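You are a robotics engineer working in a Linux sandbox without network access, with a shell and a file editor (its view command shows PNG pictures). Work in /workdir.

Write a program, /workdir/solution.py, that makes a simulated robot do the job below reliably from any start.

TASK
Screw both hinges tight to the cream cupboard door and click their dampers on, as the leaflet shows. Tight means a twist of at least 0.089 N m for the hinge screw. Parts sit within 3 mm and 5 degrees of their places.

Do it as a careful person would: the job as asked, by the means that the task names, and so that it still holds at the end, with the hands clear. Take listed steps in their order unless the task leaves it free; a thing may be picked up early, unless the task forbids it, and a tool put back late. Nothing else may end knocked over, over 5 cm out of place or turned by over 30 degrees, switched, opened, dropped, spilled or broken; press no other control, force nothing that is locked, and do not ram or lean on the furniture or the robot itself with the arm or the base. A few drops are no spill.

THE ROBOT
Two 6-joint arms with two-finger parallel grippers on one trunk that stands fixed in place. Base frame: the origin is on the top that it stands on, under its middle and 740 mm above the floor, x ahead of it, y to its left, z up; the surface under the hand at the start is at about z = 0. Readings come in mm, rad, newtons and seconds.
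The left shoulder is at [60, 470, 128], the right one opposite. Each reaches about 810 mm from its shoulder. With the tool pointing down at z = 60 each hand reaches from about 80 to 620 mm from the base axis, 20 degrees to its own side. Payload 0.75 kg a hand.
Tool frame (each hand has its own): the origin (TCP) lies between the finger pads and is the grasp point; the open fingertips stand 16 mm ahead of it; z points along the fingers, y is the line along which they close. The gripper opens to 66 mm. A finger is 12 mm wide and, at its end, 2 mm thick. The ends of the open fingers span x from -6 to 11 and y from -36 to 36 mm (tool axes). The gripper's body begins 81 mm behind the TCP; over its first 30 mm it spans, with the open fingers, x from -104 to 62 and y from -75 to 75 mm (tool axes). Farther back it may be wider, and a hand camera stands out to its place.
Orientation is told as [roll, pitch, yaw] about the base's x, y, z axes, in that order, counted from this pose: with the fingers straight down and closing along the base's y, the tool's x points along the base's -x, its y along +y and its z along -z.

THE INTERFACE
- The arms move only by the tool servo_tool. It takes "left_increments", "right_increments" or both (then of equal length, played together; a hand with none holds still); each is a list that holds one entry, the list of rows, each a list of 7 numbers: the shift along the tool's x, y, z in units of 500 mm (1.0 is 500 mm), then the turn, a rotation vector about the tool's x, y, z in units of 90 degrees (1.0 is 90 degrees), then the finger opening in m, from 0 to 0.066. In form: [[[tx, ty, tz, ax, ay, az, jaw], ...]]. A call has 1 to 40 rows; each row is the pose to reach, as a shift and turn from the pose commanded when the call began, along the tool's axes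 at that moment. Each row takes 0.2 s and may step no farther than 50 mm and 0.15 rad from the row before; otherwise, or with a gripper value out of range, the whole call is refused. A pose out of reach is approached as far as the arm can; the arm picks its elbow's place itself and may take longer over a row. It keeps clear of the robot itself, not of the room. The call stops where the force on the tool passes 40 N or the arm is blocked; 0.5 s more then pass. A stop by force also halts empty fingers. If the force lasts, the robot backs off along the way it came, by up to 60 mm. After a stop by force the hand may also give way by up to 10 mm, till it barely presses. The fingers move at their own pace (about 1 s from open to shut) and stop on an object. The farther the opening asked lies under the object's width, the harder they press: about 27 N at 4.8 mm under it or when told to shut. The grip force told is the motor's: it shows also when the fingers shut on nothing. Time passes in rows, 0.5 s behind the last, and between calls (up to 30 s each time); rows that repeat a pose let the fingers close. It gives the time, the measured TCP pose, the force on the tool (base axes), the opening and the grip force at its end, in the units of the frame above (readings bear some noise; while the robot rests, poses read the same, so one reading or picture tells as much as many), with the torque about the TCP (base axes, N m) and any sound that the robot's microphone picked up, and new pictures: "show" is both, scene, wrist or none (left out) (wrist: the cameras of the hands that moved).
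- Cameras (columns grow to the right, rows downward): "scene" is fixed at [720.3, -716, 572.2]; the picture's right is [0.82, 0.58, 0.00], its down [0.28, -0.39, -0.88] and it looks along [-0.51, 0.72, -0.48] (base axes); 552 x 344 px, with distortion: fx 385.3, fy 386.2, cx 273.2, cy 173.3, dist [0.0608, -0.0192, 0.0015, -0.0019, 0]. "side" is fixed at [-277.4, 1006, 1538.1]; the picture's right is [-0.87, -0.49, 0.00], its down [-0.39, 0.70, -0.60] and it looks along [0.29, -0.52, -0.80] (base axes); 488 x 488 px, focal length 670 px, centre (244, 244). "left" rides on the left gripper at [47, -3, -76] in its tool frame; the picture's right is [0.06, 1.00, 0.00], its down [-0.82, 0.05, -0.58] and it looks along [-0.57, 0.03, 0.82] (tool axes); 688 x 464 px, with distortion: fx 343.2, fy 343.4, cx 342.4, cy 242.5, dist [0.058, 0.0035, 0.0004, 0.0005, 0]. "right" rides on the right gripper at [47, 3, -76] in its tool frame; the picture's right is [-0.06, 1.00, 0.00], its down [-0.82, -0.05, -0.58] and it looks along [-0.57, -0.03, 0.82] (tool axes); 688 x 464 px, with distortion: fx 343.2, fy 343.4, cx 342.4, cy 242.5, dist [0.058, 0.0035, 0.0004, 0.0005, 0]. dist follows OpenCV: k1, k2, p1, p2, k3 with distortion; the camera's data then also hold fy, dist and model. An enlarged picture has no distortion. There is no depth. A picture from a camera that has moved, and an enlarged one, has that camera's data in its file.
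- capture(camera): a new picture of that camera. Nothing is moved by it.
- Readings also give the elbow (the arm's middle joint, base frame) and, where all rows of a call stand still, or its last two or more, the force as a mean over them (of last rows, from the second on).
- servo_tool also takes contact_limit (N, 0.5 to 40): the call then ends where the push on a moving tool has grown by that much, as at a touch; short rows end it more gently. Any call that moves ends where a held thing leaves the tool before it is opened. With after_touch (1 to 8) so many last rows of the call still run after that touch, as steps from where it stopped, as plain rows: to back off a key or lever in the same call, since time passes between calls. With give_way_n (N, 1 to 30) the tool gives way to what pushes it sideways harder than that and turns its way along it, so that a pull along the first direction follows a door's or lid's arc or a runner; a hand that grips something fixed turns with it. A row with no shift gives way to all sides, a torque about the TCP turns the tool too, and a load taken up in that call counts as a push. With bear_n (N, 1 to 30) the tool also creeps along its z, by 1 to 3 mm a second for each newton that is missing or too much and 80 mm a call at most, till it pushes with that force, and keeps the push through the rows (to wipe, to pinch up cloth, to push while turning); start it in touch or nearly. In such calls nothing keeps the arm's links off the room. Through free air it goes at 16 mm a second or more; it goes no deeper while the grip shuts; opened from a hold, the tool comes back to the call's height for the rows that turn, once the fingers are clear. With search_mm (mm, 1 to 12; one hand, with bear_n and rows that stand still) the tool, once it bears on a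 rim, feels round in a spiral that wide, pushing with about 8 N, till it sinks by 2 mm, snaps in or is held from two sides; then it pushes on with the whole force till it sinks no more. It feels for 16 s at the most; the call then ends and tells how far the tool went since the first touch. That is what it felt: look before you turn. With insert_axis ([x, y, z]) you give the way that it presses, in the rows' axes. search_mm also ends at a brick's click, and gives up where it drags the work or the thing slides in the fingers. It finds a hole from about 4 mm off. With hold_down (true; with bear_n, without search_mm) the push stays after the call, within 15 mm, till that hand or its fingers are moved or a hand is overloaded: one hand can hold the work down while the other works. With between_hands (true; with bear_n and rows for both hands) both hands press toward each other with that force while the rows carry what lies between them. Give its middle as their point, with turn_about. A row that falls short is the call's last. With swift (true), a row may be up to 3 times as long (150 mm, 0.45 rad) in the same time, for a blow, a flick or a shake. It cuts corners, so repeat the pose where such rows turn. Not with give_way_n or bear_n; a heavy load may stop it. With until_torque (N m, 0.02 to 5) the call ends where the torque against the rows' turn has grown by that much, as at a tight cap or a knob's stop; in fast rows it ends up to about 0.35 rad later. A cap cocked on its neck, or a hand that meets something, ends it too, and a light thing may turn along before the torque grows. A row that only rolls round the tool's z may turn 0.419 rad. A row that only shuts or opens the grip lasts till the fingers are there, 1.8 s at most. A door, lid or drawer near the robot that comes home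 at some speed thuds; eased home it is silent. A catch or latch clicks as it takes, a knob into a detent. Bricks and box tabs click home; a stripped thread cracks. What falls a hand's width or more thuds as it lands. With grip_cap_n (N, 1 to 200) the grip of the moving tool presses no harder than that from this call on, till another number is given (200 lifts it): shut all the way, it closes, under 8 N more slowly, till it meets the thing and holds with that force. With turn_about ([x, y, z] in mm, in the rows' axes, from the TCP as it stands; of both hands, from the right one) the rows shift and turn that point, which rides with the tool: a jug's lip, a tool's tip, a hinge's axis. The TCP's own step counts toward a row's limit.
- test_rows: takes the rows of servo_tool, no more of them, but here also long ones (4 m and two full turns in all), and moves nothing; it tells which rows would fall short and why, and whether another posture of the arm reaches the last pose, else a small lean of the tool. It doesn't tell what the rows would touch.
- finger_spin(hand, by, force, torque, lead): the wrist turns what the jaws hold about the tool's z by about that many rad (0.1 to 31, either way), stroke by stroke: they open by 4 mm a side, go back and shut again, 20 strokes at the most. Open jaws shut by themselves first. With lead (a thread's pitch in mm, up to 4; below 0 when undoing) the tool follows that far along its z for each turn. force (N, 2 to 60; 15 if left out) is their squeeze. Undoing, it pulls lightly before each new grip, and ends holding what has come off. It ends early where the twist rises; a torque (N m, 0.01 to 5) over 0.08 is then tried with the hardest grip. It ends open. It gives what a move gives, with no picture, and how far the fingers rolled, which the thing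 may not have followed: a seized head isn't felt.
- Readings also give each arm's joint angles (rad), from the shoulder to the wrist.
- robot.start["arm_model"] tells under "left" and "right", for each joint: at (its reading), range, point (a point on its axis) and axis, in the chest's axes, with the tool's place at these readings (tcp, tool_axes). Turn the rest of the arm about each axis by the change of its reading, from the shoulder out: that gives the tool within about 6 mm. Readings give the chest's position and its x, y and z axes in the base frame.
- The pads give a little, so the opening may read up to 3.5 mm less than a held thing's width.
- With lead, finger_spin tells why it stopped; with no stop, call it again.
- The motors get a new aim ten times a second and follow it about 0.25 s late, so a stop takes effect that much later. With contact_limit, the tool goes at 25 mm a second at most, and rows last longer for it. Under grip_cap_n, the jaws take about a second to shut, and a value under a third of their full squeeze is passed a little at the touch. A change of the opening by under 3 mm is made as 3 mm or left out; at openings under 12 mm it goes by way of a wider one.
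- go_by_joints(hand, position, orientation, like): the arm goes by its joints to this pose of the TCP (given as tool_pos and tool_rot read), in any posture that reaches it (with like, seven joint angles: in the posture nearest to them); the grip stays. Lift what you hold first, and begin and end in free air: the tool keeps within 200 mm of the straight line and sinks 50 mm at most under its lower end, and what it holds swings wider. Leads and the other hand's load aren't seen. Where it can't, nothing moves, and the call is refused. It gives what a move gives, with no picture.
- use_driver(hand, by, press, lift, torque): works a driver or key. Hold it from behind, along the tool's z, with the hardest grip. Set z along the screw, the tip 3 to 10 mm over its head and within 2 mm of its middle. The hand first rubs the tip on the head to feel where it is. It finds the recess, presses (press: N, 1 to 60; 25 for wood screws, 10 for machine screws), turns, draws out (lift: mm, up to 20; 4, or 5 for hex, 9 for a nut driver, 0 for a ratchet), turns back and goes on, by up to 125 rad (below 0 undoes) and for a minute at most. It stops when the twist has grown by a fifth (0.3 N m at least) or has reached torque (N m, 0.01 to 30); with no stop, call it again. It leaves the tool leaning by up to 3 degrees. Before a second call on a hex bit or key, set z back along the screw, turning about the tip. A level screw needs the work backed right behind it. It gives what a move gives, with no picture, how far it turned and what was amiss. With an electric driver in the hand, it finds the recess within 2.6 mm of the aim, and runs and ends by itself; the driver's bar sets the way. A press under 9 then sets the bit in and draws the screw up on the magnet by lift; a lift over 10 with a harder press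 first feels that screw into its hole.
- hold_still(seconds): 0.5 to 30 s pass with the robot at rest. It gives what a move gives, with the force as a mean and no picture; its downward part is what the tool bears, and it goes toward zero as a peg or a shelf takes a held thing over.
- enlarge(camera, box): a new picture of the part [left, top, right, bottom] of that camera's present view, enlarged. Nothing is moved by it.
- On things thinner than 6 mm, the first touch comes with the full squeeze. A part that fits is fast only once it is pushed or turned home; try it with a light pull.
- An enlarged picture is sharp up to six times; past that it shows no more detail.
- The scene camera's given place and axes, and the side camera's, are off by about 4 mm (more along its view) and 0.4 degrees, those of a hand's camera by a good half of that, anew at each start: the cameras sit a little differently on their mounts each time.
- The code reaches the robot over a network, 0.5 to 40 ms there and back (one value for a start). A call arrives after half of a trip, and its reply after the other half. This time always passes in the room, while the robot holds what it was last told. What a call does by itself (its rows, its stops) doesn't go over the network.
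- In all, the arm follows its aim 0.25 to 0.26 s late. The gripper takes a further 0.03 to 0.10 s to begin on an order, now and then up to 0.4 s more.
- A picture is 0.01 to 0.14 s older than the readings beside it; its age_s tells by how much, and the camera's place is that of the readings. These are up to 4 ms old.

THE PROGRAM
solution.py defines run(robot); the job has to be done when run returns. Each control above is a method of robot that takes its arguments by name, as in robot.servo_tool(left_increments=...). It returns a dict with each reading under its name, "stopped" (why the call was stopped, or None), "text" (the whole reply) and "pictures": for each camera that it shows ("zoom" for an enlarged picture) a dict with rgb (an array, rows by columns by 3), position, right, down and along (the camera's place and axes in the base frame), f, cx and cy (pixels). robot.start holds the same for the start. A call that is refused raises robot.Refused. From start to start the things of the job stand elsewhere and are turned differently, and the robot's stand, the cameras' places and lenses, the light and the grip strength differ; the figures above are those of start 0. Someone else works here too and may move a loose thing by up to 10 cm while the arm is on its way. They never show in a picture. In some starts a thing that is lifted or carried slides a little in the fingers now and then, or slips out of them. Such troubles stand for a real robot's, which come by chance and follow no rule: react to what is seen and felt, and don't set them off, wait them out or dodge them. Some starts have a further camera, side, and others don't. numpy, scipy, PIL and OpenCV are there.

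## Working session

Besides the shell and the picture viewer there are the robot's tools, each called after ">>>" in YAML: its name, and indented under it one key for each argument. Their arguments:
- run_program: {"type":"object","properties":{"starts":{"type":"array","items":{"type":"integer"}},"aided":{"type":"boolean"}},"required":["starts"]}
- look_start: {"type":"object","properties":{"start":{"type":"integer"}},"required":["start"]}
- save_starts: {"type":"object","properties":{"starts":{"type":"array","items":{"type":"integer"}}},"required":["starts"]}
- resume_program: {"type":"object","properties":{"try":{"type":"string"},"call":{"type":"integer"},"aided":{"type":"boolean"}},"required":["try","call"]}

Start 0 reads:
time: 0.0
left_tool_pos: [279.7, 217.0, 296.1]
left_tool_rot: [0.016, 0.014, -0.005]
left_ft_force: [1.0, -0.6, -1.1]
left_moment: [-0.03, -0.06, 0.01]
left_grip_width: 66.0
left_gripper_force: 0.2
left_joint angles: [0.855, -0.044, 0.0, 1.395, 0.002, 1.812, 0.85]
left_elbow: [91.3, 434.8, 430.1]
right_tool_pos: [286.3, -17.5, 209.3]
right_tool_rot: [-0.021, 0.014, 0.009]
right_ft_force: [-1.0, 0.8, -0.8]
right_moment: [0.04, -0.04, 0.03]
right_grip_width: 66.0
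right_gripper_force: 0.1
right_joint angles: [1.107, 0.6, 0.0, 0.745, 0.003, 1.822, 1.096]
right_elbow: [158.1, -275.0, 342.0]
chest position: [0.0, 0.1, 127.8]
chest axes: [[1.0, -0.0004, 0.0], [0.0004, 1.0, 0.0], [0.0, 0.0, 1.0]]
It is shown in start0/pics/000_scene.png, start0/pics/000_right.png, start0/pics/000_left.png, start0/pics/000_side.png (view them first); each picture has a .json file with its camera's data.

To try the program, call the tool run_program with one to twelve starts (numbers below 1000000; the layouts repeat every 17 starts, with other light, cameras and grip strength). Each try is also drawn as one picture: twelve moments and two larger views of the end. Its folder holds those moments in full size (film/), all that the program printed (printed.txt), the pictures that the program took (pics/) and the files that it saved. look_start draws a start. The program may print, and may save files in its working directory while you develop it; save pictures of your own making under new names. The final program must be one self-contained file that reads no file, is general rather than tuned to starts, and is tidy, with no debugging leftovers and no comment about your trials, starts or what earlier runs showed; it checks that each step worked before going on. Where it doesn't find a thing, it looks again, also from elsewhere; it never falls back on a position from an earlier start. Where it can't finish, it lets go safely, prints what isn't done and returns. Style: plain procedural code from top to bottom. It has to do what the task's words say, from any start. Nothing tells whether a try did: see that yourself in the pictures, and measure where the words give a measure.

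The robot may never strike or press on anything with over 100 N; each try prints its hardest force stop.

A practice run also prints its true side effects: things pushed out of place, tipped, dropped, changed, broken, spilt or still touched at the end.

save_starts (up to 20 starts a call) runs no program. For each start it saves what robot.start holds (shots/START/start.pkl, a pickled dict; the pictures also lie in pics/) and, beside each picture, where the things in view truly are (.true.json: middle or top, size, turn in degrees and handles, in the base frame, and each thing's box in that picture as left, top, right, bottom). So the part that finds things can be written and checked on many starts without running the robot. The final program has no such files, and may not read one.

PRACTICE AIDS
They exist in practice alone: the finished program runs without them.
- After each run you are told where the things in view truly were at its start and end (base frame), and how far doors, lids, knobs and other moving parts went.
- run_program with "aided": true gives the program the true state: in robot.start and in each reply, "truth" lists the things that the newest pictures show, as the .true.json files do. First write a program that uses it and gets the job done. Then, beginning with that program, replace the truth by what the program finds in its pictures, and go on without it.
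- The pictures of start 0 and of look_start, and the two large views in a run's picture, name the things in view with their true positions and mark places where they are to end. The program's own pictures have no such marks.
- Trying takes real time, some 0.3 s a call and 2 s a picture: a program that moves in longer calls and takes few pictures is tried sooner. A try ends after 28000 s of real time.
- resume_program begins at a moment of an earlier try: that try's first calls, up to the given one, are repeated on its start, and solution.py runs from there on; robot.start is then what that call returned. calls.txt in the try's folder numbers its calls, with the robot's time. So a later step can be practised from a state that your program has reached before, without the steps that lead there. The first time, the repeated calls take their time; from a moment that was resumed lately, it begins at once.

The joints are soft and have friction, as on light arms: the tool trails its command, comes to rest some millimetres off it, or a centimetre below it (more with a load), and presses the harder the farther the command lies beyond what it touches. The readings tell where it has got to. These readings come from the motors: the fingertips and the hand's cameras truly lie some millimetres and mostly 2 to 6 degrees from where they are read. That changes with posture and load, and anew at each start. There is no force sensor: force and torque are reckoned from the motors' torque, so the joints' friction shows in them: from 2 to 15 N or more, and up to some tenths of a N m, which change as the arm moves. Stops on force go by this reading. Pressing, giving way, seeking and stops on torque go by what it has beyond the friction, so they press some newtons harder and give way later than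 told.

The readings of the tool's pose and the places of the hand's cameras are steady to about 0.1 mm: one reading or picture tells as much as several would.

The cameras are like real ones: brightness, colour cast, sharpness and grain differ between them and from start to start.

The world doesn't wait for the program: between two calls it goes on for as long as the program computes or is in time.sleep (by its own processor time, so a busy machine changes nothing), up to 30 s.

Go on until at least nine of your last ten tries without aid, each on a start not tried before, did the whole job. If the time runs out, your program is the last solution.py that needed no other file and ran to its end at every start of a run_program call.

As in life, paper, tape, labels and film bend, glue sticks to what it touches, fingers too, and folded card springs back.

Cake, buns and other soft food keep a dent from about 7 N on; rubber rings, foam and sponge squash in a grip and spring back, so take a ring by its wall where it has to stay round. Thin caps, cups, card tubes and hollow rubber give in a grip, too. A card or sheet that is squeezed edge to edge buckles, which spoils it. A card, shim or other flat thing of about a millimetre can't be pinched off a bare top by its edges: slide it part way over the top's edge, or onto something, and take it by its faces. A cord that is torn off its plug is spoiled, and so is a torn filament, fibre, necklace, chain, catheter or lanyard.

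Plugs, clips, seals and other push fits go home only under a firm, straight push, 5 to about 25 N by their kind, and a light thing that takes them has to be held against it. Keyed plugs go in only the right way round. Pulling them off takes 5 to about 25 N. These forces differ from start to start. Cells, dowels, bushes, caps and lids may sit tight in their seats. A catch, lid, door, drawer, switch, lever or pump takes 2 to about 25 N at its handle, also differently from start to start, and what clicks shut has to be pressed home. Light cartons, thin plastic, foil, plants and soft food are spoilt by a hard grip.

```bash
cd /workdir; ls -laR . | head -50; cat start0/pics/*.json; nproc; free -g; python3 -V
```

```text
.:
total 16
drwxr-xr-x  4 agent agent 4096 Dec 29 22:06 .
drwxr-xr-x 22 root  root  4096 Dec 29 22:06 ..
drwxr-xr-x  2 agent agent 4096 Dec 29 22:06 pics
drwxr-xr-x  3 agent agent 4096 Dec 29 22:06 start0

./pics:
total 8
drwxr-xr-x 2 agent agent 4096 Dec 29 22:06 .
drwxr-xr-x 4 agent agent 4096 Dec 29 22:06 ..

./start0:
total 12
drwxr-xr-x 3 agent agent 4096 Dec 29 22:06 .
drwxr-xr-x 4 agent agent 4096 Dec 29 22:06 ..
drwxr-xr-x 2 agent agent 4096 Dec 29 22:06 pics

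./start0/pics:
total 1316
drwxr-xr-x 2 agent agent   4096 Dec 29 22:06 .
drwxr-xr-x 3 agent agent   4096 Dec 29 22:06 ..
-rw-r--r-- 1 agent agent    270 Jan  1  1970 000_left.json
-rw-r--r-- 1 agent agent 393077 Jan  1  1970 000_left.png
-rw-r--r-- 1 agent agent    273 Jan  1  1970 000_right.json
-rw-r--r-- 1 agent agent 351099 Jan  1  1970 000_right.png
-rw-r--r-- 1 agent agent    274 Jan  1  1970 000_scene.json
-rw-r--r-- 1 agent agent 263990 Jan  1  1970 000_scene.png
-rw-r--r-- 1 agent agent    198 Jan  1  1970 000_side.json
-rw-r--r-- 1 agent agent 310587 Jan  1  1970 000_side.png
{"position": [234.4, 213.0, 372.5], "right": [-0.0542, 0.9985, 0.0157], "down": [0.825, 0.0359, 0.5639], "along": [0.5625, 0.0435, -0.8257], "f": 343.2, "cx": 342.4, "cy": 242.5, "fy": 343.4, "dist": [0.058, 0.0035, 0.0004, 0.0005, 0], "model": "radial", "age_s": 0.027}{"position": [241.8, -13.6, 286.5], "right": [0.0513, 0.9985, -0.0218], "down": [0.8254, -0.0301, 0.5638], "along": [0.5622, -0.0469, -0.8256], "f": 343.2, "cx": 342.4, "cy": 242.5, "fy": 343.4, "dist": [0.058, 0.0035, 0.0004, 0.0005, 0], "model": "radial", "age_s": 0.048}{"position": [720.3, -716.0, 572.2], "right": [0.8167, 0.5771, 0.0], "down": [0.2752, -0.3895, -0.8789], "along": [-0.5072, 0.7178, -0.4769], "f": 385.3, "cx": 273.2, "cy": 173.3, "fy": 386.2, "dist": [0.0608, -0.0192, 0.0015, -0.0019, 0], "model": "radial", "age_s": 0.096}{"position": [-277.4, 1006.0, 1538.1], "right": [-0.8715, -0.4903, 0.0], "down": [-0.392, 0.6967, -0.6008], "along": [0.2946, -0.5236, -0.7994], "f": 670.4, "cx": 244.0, "cy": 244.0, "age_s": 0.085}2
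               total        used        free      shared  buff/cache   available
Mem:               3           0           3           0           0           3
Swap:              0           0           0
Python 3.13.15
```

View /workdir/start0/pics/000_scene.png

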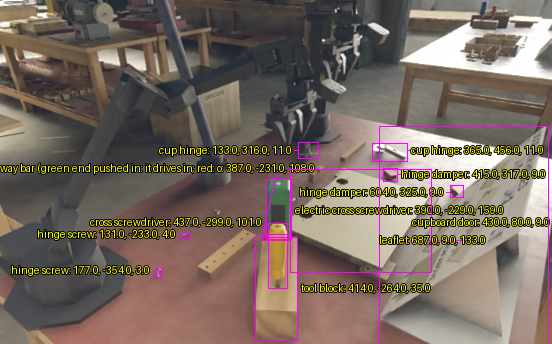

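View /workdir/start0/pics/000_right.png

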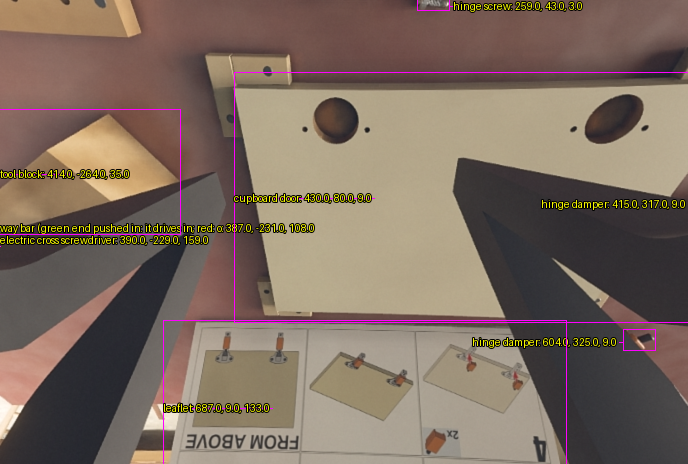

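View /workdir/start0/pics/000_left.png

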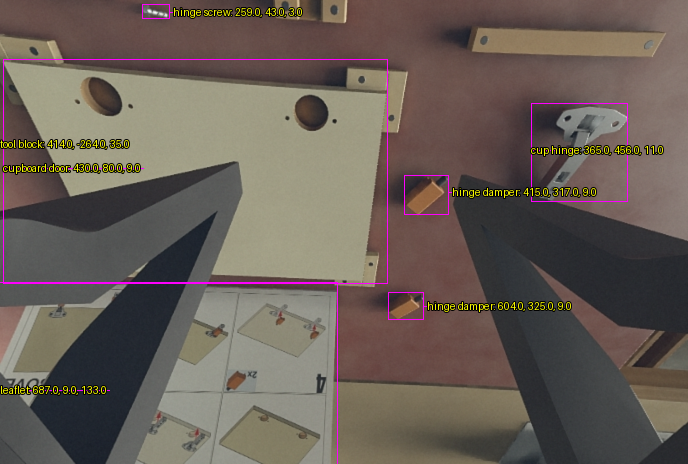

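View /workdir/start0/pics/000_side.png

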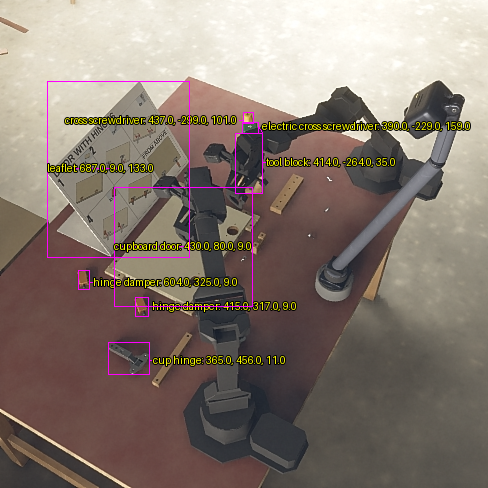

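>>> save_starts:
  starts: [0,1,2,3,4,5,6,7,8,9,10,11,12,13,14,15,16]

```text
shots/0: start.pkl, pics/000_scene.true.json, pics/000_right.true.json, pics/000_left.true.json, pics/000_side.true.json
shots/1: start.pkl, pics/000_scene.true.json, pics/000_right.true.json, pics/000_left.true.json, pics/000_side.true.json
shots/2: start.pkl, pics/000_scene.true.json, pics/000_right.true.json, pics/000_left.true.json, pics/000_side.true.json
start 3: the simulator could not run this start; take another
shots/4: start.pkl, pics/000_scene.true.json, pics/000_right.true.json, pics/000_left.true.json, pics/000_side.true.json
shots/5: start.pkl, pics/000_scene.true.json, pics/000_right.true.json, pics/000_left.true.json, pics/000_side.true.json
shots/6: start.pkl, pics/000_scene.true.json, pics/000_right.true.json, pics/000_left.true.json, pics/000_side.true.json
shots/7: start.pkl, pics/000_scene.true.json, pics/000_right.true.json, pics/000_left.true.json, pics/000_side.true.json
shots/8: start.pkl, pics/000_scene.true.json, pics/000_right.true.json, pics/000_left.true.json, pics/000_side.true.json
shots/9: start.pkl, pics/000_scene.true.json, pics/000_right.true.json, pics/000_left.true.json, pics/000_side.true.json
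shots/10: start.pkl, pics/000_scene.true.json, pics/000_right.true.json, pics/000_left.true.json, pics/000_side.true.json
shots/11: start.pkl, pics/000_scene.true.json, pics/000_right.true.json, pics/000_left.true.json, pics/000_side.true.json
shots/12: start.pkl, pics/000_scene.true.json, pics/000_right.true.json, pics/000_left.true.json, pics/000_side.true.json
shots/13: start.pkl, pics/000_scene.true.json, pics/000_right.true.json, pics/000_left.true.json, pics/000_side.true.json
shots/14: start.pkl, pics/000_scene.true.json, pics/000_right.true.json, pics/000_left.true.json, pics/000_side.true.json
shots/15: start.pkl, pics/000_scene.true.json, pics/000_right.true.json, pics/000_left.true.json, pics/000_side.true.json
shots/16: start.pkl, pics/000_scene.true.json, pics/000_right.true.json, pics/000_left.true.json, pics/000_side.true.json
```

>>> look_start:
  start: 1

```text
time: 0.0
left_tool_pos: [322.2, 145.1, 238.1]
left_tool_rot: [0.016, 0.014, -0.005]
left_ft_force: [0.7, 0.3, -0.1]
left_moment: [-0.03, 0.0, 0.04]
left_grip_width: 66.0
left_gripper_force: 0.1
left_joint angles: [0.892, 0.218, 0.0, 1.253, 0.002, 1.693, 0.887]
left_elbow: [138.1, 374.0, 408.1]
right_tool_pos: [320.9, -144.7, 211.4]
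right_tool_rot: [-0.016, 0.014, 0.005]
right_ft_force: [-0.1, 0.3, -0.1]
right_moment: [-0.06, 0.02, -0.03]
right_grip_width: 66.0
right_gripper_force: 0.1
right_joint angles: [0.894, 0.211, 0.0, 1.353, 0.002, 1.599, 0.887]
right_elbow: [136.0, -376.1, 409.0]
chest position: [0.1, 0.1, 128.0]
chest axes: [[1.0, -0.0004, 0.0], [0.0004, 1.0, 0.0], [0.0, 0.0, 1.0]]
pictures: runs/002_start1/pics/000_scene.png, runs/002_start1/pics/000_right.png, runs/002_start1/pics/000_left.png, runs/002_start1/pics/000_side.png
```

```bash
cd /workdir; ls -R shots/0; for c in scene right left side; do echo $c; cat shots/0/pics/000_$c.true.json; echo; done; python3 -c "
import pickle
s=pickle.load(open('shots/0/start.pkl','rb'))
for k,v in s.items():
    if k=='pictures':
        for c,p in v.items(): print(c,{a:(b if a!='rgb' else b.shape) for a,b in p.items()})
    else: print(k,v)
"; pip list 2>/dev/null
```

```text
shots/0:
pics
start.pkl

shots/0/pics:
000_left.json
000_left.png
000_left.true.json
000_right.json
000_right.png
000_right.true.json
000_scene.json
000_scene.png
000_scene.true.json
000_side.json
000_side.png
000_side.true.json
scene
{"time_s": 0.0, "things": [{"name": "cup hinge", "centre": [133.0, 316.0, 11.0], "size": [64.0, 108.0, 30.0], "yaw": -147.0, "tilt": 12, "foot_top_z": [-15.0, 37.0], "box": [298, 142, 318, 158]}, {"name": "cup hinge", "centre": [365.0, 456.0, 11.0], "size": [64.0, 108.0, 30.0], "yaw": 85.0, "tilt": 12, "foot_top_z": [-15.0, 37.0], "box": [372, 143, 407, 161]}, {"name": "hinge damper", "centre": [604.0, 325.0, 9.0], "size": [23.0, 55.0, 17.0], "yaw": 45.0, "tilt": 0, "foot_top_z": [0.0, 17.0], "box": [450, 185, 463, 197]}, {"name": "hinge screw", "centre": [131.0, -233.0, 4.0], "size": [9.0, 9.0, 19.0], "yaw": 65.0, "tilt": 80, "foot_top_z": [-3.0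, 10.0], "box": [182, 233, 190, 238]}, {"name": "hinge screw", "centre": [177.0, -354.0, 3.0], "size": [9.0, 9.0, 19.0], "yaw": -100.0, "tilt": 80, "foot_top_z": [-4.0, 11.0], "box": [156, 268, 161, 277]}, {"name": "hinge damper", "centre": [415.0, 317.0, 9.0], "size": [23.0, 55.0, 17.0], "yaw": 52.0, "tilt": 0, "foot_top_z": [0.0, 17.0], "box": [383, 168, 397, 181]}, {"name": "hinge screw", "centre": [259.0, 43.0, 3.0], "size": [9.0, 9.0, 19.0], "yaw": 24.0, "tilt": 80, "foot_top_z": [-4.0, 11.0]}, {"name": "electric cross screwdriver", "centre": [390.0, -229.0, 159.0], "size": [42.0, 42.0, 134.0], "yaw": -57.0, "tilt": 0, "foot_top_z": [92.0, 226.0], "box": [266, 179, 291, 239]}, {"name": "way bar (green end pushed in: it drives in; red: o", "centre": [387.0, -231.0, 108.0], "moves": "slides", "axis": [-0.84, -0.54, -0.01], "now": 5.0, "shut_open": [-5.0, 5.0], "box": [262, 234, 290, 240]}, {"name": "cupboard door", "centre": [430.0, 80.0, 9.0], "size": [346.0, 246.0, 18.0], "yaw": -90.0, "tilt": 0, "foot_top_z": [0.0, 18.0], "box": [290, 169, 431, 272]}, {"name": "tool block", "centre": [414.0, -264.0, 35.0], "size": [190.0, 70.0, 70.0], "yaw": -58.0, "tilt": 0, "foot_top_z": [0.0, 70.0], "box": [255, 237, 297, 340]}, {"name": "cross screwdriver", "centre": [437.0, -299.0, 101.0], "size": [32.0, 28.0, 190.0], "yaw": -58.0, "tilt": 1, "foot_top_z": [6.0, 196.0], "box": [268, 223, 287, 288]}, {"name": "leaflet", "centre": [687.0, 9.0, 133.0], "size": [420.0, 193.0, 265.0], "yaw": -90.0, "tilt": 0, "foot_top_z": [0.0, 265.0], "box": [379, 126, 548, 351]}]}
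right
{"time_s": 0.0, "things": [{"name": "cup hinge", "centre": [133.0, 316.0, 11.0], "size": [64.0, 108.0, 30.0], "yaw": -147.0, "tilt": 12, "foot_top_z": [-15.0, 37.0]}, {"name": "cup hinge", "centre": [365.0, 456.0, 11.0], "size": [64.0, 108.0, 30.0], "yaw": 85.0, "tilt": 12, "foot_top_z": [-15.0, 37.0]}, {"name": "hinge damper", "centre": [604.0, 325.0, 9.0], "size": [23.0, 55.0, 17.0], "yaw": 45.0, "tilt": 0, "foot_top_z": [0.0, 17.0], "box": [623, 329, 655, 350]}, {"name": "hinge screw", "centre": [131.0, -233.0, 4.0], "size": [9.0, 9.0, 19.0], "yaw": 65.0, "tilt": 80, "foot_top_z": [-3.0, 10.0]}, {"name": "hinge screw", "centre": [177.0, -354.0, 3.0], "size": [9.0, 9.0, 19.0], "yaw": -100.0, "tilt": 80, "foot_top_z": [-4.0, 11.0]}, {"name": "hinge damper", "centre": [415.0, 317.0, 9.0], "size": [23.0, 55.0, 17.0], "yaw": 52.0, "tilt": 0, "foot_top_z": [0.0, 17.0], "box": [711, 198, 722, 206]}, {"name": "hinge screw", "centre": [259.0, 43.0, 3.0], "size": [9.0, 9.0, 19.0], "yaw": 24.0, "tilt": 80, "foot_top_z": [-4.0, 11.0], "box": [417, -2, 449, 10]}, {"name": "electric cross screwdriver", "centre": [390.0, -229.0, 159.0], "size": [42.0, 42.0, 134.0], "yaw": -57.0, "tilt": 0, "foot_top_z": [92.0, 226.0], "box": [-35, 237, -20, 242]}, {"name": "way bar (green end pushed in: it drives in; red: o", "centre": [387.0, -231.0, 108.0], "moves": "slides", "axis": [-0.84, -0.54, -0.01], "now": 5.0, "shut_open": [-5.0, 5.0], "box": [-36, 217, -6, 240]}, {"name": "cupboard door", "centre": [430.0, 80.0, 9.0], "size": [346.0, 246.0, 18.0], "yaw": -90.0, "tilt": 0, "foot_top_z": [0.0, 18.0], "box": [234, 72, 726, 322]}, {"name": "tool block", "centre": [414.0, -264.0, 35.0], "size": [190.0, 70.0, 70.0], "yaw": -58.0, "tilt": 0, "foot_top_z": [0.0, 70.0], "box": [-37, 109, 180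, 234]}, {"name": "cross screwdriver", "centre": [437.0, -299.0, 101.0], "size": [32.0, 28.0, 190.0], "yaw": -58.0, "tilt": 1, "foot_top_z": [6.0, 196.0]}, {"name": "leaflet", "centre": [687.0, 9.0, 133.0], "size": [420.0, 193.0, 265.0], "yaw": -90.0, "tilt": 0, "foot_top_z": [0.0, 265.0], "box": [163, 320, 566, 492]}]}
left
{"time_s": 0.0, "things": [{"name": "cup hinge", "centre": [133.0, 316.0, 11.0], "size": [64.0, 108.0, 30.0], "yaw": -147.0, "tilt": 12, "foot_top_z": [-15.0, 37.0]}, {"name": "cup hinge", "centre": [365.0, 456.0, 11.0], "size": [64.0, 108.0, 30.0], "yaw": 85.0, "tilt": 12, "foot_top_z": [-15.0, 37.0], "box": [531, 103, 627, 201]}, {"name": "hinge damper", "centre": [604.0, 325.0, 9.0], "size": [23.0, 55.0, 17.0], "yaw": 45.0, "tilt": 0, "foot_top_z": [0.0, 17.0], "box": [388, 292, 423, 319]}, {"name": "hinge screw", "centre": [131.0, -233.0, 4.0], "size": [9.0, 9.0, 19.0], "yaw": 65.0, "tilt": 80, "foot_top_z": [-3.0, 10.0]}, {"name": "hinge screw", "centre": [177.0, -354.0, 3.0], "size": [9.0, 9.0, 19.0], "yaw": -100.0, "tilt": 80, "foot_top_z": [-4.0, 11.0]}, {"name": "hinge damper", "centre": [415.0, 317.0, 9.0], "size": [23.0, 55.0, 17.0], "yaw": 52.0, "tilt": 0, "foot_top_z": [0.0, 17.0], "box": [404, 175, 448, 214]}, {"name": "hinge screw", "centre": [259.0, 43.0, 3.0], "size": [9.0, 9.0, 19.0], "yaw": 24.0, "tilt": 80, "foot_top_z": [-4.0, 11.0], "box": [142, 4, 169, 18]}, {"name": "electric cross screwdriver", "centre": [390.0, -229.0, 159.0], "size": [42.0, 42.0, 134.0], "yaw": -57.0, "tilt": 0, "foot_top_z": [92.0, 226.0]}, {"name": "way bar (green end pushed in: it drives in; red: o", "centre": [387.0, -231.0, 108.0], "moves": "slides", "axis": [-0.84, -0.54, -0.01], "now": 5.0, "shut_open": [-5.0, 5.0]}, {"name": "cupboard door", "centre":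 [430.0, 80.0, 9.0], "size": [346.0, 246.0, 18.0], "yaw": -90.0, "tilt": 0, "foot_top_z": [0.0, 18.0], "box": [3, 59, 387, 283]}, {"name": "tool block", "centre": [414.0, -264.0, 35.0], "size": [190.0, 70.0, 70.0], "yaw": -58.0, "tilt": 0, "foot_top_z": [0.0, 70.0], "box": [-38, 125, -13, 160]}, {"name": "cross screwdriver", "centre": [437.0, -299.0, 101.0], "size": [32.0, 28.0, 190.0], "yaw": -58.0, "tilt": 1, "foot_top_z": [6.0, 196.0]}, {"name": "leaflet", "centre": [687.0, 9.0, 133.0], "size": [420.0, 193.0, 265.0], "yaw": -90.0, "tilt": 0, "foot_top_z": [0.0, 265.0], "box": [-10, 282, 337, 500]}]}
side
{"time_s": 0.0, "things": [{"name": "cup hinge", "centre": [133.0, 316.0, 11.0], "size": [64.0, 108.0, 30.0], "yaw": -147.0, "tilt": 12, "foot_top_z": [-15.0, 37.0]}, {"name": "cup hinge", "centre": [365.0, 456.0, 11.0], "size": [64.0, 108.0, 30.0], "yaw": 85.0, "tilt": 12, "foot_top_z": [-15.0, 37.0], "box": [108, 342, 149, 374]}, {"name": "hinge damper", "centre": [604.0, 325.0, 9.0], "size": [23.0, 55.0, 17.0], "yaw": 45.0, "tilt": 0, "foot_top_z": [0.0, 17.0], "box": [78, 270, 89, 289]}, {"name": "hinge screw", "centre": [131.0, -233.0, 4.0], "size": [9.0, 9.0, 19.0], "yaw": 65.0, "tilt": 80, "foot_top_z": [-3.0, 10.0]}, {"name": "hinge screw", "centre": [177.0, -354.0, 3.0], "size": [9.0, 9.0, 19.0], "yaw": -100.0, "tilt": 80, "foot_top_z": [-4.0, 11.0]}, {"name": "hinge damper", "centre": [415.0, 317.0, 9.0], "size": [23.0, 55.0, 17.0], "yaw": 52.0, "tilt": 0, "foot_top_z": [0.0, 17.0], "box": [135, 297, 148, 316]}, {"name": "hinge screw", "centre": [259.0, 43.0, 3.0], "size": [9.0, 9.0, 19.0], "yaw": 24.0, "tilt": 80, "foot_top_z": [-4.0, 11.0]}, {"name": "electric cross screwdriver", "centre": [390.0, -229.0, 159.0], "size": [42.0, 42.0, 134.0], "yaw": -57.0,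 "tilt": 0, "foot_top_z": [92.0, 226.0], "box": [242, 122, 258, 133]}, {"name": "way bar (green end pushed in: it drives in; red: o", "centre": [387.0, -231.0, 108.0], "moves": "slides", "axis": [-0.84, -0.54, -0.01], "now": 5.0, "shut_open": [-5.0, 5.0]}, {"name": "cupboard door", "centre": [430.0, 80.0, 9.0], "size": [346.0, 246.0, 18.0], "yaw": -90.0, "tilt": 0, "foot_top_z": [0.0, 18.0], "box": [114, 187, 252, 306]}, {"name": "tool block", "centre": [414.0, -264.0, 35.0], "size": [190.0, 70.0, 70.0], "yaw": -58.0, "tilt": 0, "foot_top_z": [0.0, 70.0], "box": [235, 133, 262, 193]}, {"name": "cross screwdriver", "centre": [437.0, -299.0, 101.0], "size": [32.0, 28.0, 190.0], "yaw": -58.0, "tilt": 1, "foot_top_z": [6.0, 196.0], "box": [243, 112, 253, 123]}, {"name": "leaflet", "centre": [687.0, 9.0, 133.0], "size": [420.0, 193.0, 265.0], "yaw": -90.0, "tilt": 0, "foot_top_z": [0.0, 265.0], "box": [47, 81, 189, 257]}]}
stopped None
text time: 0.0
left_tool_pos: [279.7, 217.0, 296.1]
left_tool_rot: [0.016, 0.014, -0.005]
left_ft_force: [1.0, -0.6, -1.1]
left_moment: [-0.03, -0.06, 0.01]
left_grip_width: 66.0
left_gripper_force: 0.2
left_joint angles: [0.855, -0.044, 0.0, 1.395, 0.002, 1.812, 0.85]
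left_elbow: [91.3, 434.8, 430.1]
right_tool_pos: [286.3, -17.5, 209.3]
right_tool_rot: [-0.021, 0.014, 0.009]
right_ft_force: [-1.0, 0.8, -0.8]
right_moment: [0.04, -0.04, 0.03]
right_grip_width: 66.0
right_gripper_force: 0.1
right_joint angles: [1.107, 0.6, 0.0, 0.745, 0.003, 1.822, 1.096]
right_elbow: [158.1, -275.0, 342.0]
chest position: [0.0, 0.1, 127.8]
chest axes: [[1.0, -0.0004, 0.0], [0.0004, 1.0, 0.0], [0.0, 0.0, 1.0]]
time 0.0
left_tool_pos [279.7, 217.0, 296.1]
left_tool_rot [0.016, 0.014, -0.005]
left_ft_force [1.0, -0.6, -1.1]
left_moment [-0.03, -0.06, 0.01]
left_grip_width 66.0
left_gripper_force 0.2
left_joint angles [0.855, -0.044, 0.0, 1.395, 0.002, 1.812, 0.85]
left_elbow [91.3, 434.8, 430.1]
right_tool_pos [286.3, -17.5, 209.3]
right_tool_rot [-0.021, 0.014, 0.009]
right_ft_force [-1.0, 0.8, -0.8]
right_moment [0.04, -0.04, 0.03]
right_grip_width 66.0
right_gripper_force 0.1
right_joint angles [1.107, 0.6, 0.0, 0.745, 0.003, 1.822, 1.096]
right_elbow [158.1, -275.0, 342.0]
chest position [0.0, 0.1, 127.8]
chest axes [[1.0, -0.0004, 0.0], [0.0004, 1.0, 0.0], [0.0, 0.0, 1.0]]
scene {'position': array([ 720.3, -716. ,  572.2]), 'right': array([0.8167, 0.5771, 0.    ]), 'down': array([ 0.2752, -0.3895, -0.8789]), 'along': array([-0.5072,  0.7178, -0.4769]), 'f': 385.3, 'cx': 273.2, 'cy': 173.3, 'fy': 386.2, 'dist': array([ 0.0608, -0.0192,  0.0015, -0.0019,  0.    ]), 'model': 'radial', 'age_s': 0.096, 'rgb': (344, 552, 3)}
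right {'position': array([241.8, -13.6, 286.5]), 'right': array([ 0.0513,  0.9985, -0.0218]), 'down': array([ 0.8254, -0.0301,  0.5638]), 'along': array([ 0.5622, -0.0469, -0.8256]), 'f': 343.2, 'cx': 342.4, 'cy': 242.5, 'fy': 343.4, 'dist': array([0.058 , 0.0035, 0.0004, 0.0005, 0.    ]), 'model': 'radial', 'age_s': 0.048, 'rgb': (464, 688, 3)}
left {'position': array([234.4, 213. , 372.5]), 'right': array([-0.0542,  0.9985,  0.0157]), 'down': array([0.825 , 0.0359, 0.5639]), 'along': array([ 0.5625,  0.0435, -0.8257]), 'f': 343.2, 'cx': 342.4, 'cy': 242.5, 'fy': 343.4, 'dist': array([0.058 , 0.0035, 0.0004, 0.0005, 0.    ]), 'model': 'radial', 'age_s': 0.027, 'rgb': (464, 688, 3)}
side {'position': array([-277.4, 1006. , 1538.1]), 'right': array([-0.8715, -0.4903,  0.    ]), 'down': array([-0.392 ,  0.6967, -0.6008]), 'along': array([ 0.2946, -0.5236, -0.7994]), 'f': 670.4, 'cx': 244.0, 'cy': 244.0, 'age_s': 0.085, 'rgb': (488, 488, 3)}
arm_model {'left': {'at': [0.85486, -0.04363, 0.0, 1.39452, 0.00087, 1.81165, 0.85015], 'range': [[-3.05433, 3.05433], [-1.81514, 1.22173], [0.0, 0.0], [0.03491, 3.10669], [-3.05433, 3.05433], [-1.8326, 2.19911], [-3.05433, 3.05433]], 'point': [[60.0, 470.0, -48.0], [60.0, 470.0, 0.0], [60.0, 470.0, 0.0], [90.4, 435.0, 302.4], [218.6, 287.7, 346.0], [282.6, 214.1, 367.8], [281.1, 215.7, 263.1]], 'axis': [[0.0, 0.0, -1.0], [0.7545, 0.6563, 0.0], [0.0, 0.0, 0.0], [0.7545, 0.6563, 0.0], [-0.6405, 0.7363, -0.2182], [0.7546, 0.6562, -0.0009], [0.0143, -0.0152, 0.9998]], 'slides': [False, False, False, False, False, False, False], 'tcp': [279.8, 217.1, 168.1], 'tool_axes': [[-0.9999, 0.004, 0.0136], [0.0042, 0.9999, 0.0151], [-0.0135, 0.0152, -0.9998]]}, 'right': {'at': [1.10602, 0.60092, 0.0, 0.74438, 0.00367, 1.82125, 1.09659], 'range': [[-3.05433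, 3.05433], [-1.81514, 1.22173], [0.0, 0.0], [0.03491, 3.10669], [-3.05433, 3.05433], [-1.8326, 2.19911], [-3.05433, 3.05433]], 'point': [[60.0, -470.0, -48.0], [60.0, -470.0, 0.0], [60.0, -470.0, 0.0], [158.0, -274.5, 213.8], [245.4, -100.2, 258.5], [289.1, -13.1, 280.9], [287.6, -15.3, 176.2]], 'axis': [[0.0, 0.0, 1.0], [-0.8939, 0.4482, 0.0], [0.0, 0.0, 0.0], [-0.8939, 0.4482, 0.0], [0.4368, 0.8713, 0.2236], [-0.8943, 0.4474, 0.0036], [-0.0144, -0.0208, -0.9997]], 'slides': [False, False, False, False, False, False, False], 'tcp': [286.3, -17.2, 81.2], 'tool_axes': [[-0.9999, -0.0093, 0.0138], [-0.0096, 0.9997, -0.0206], [-0.0136, -0.0208, -0.9997]]}}
```

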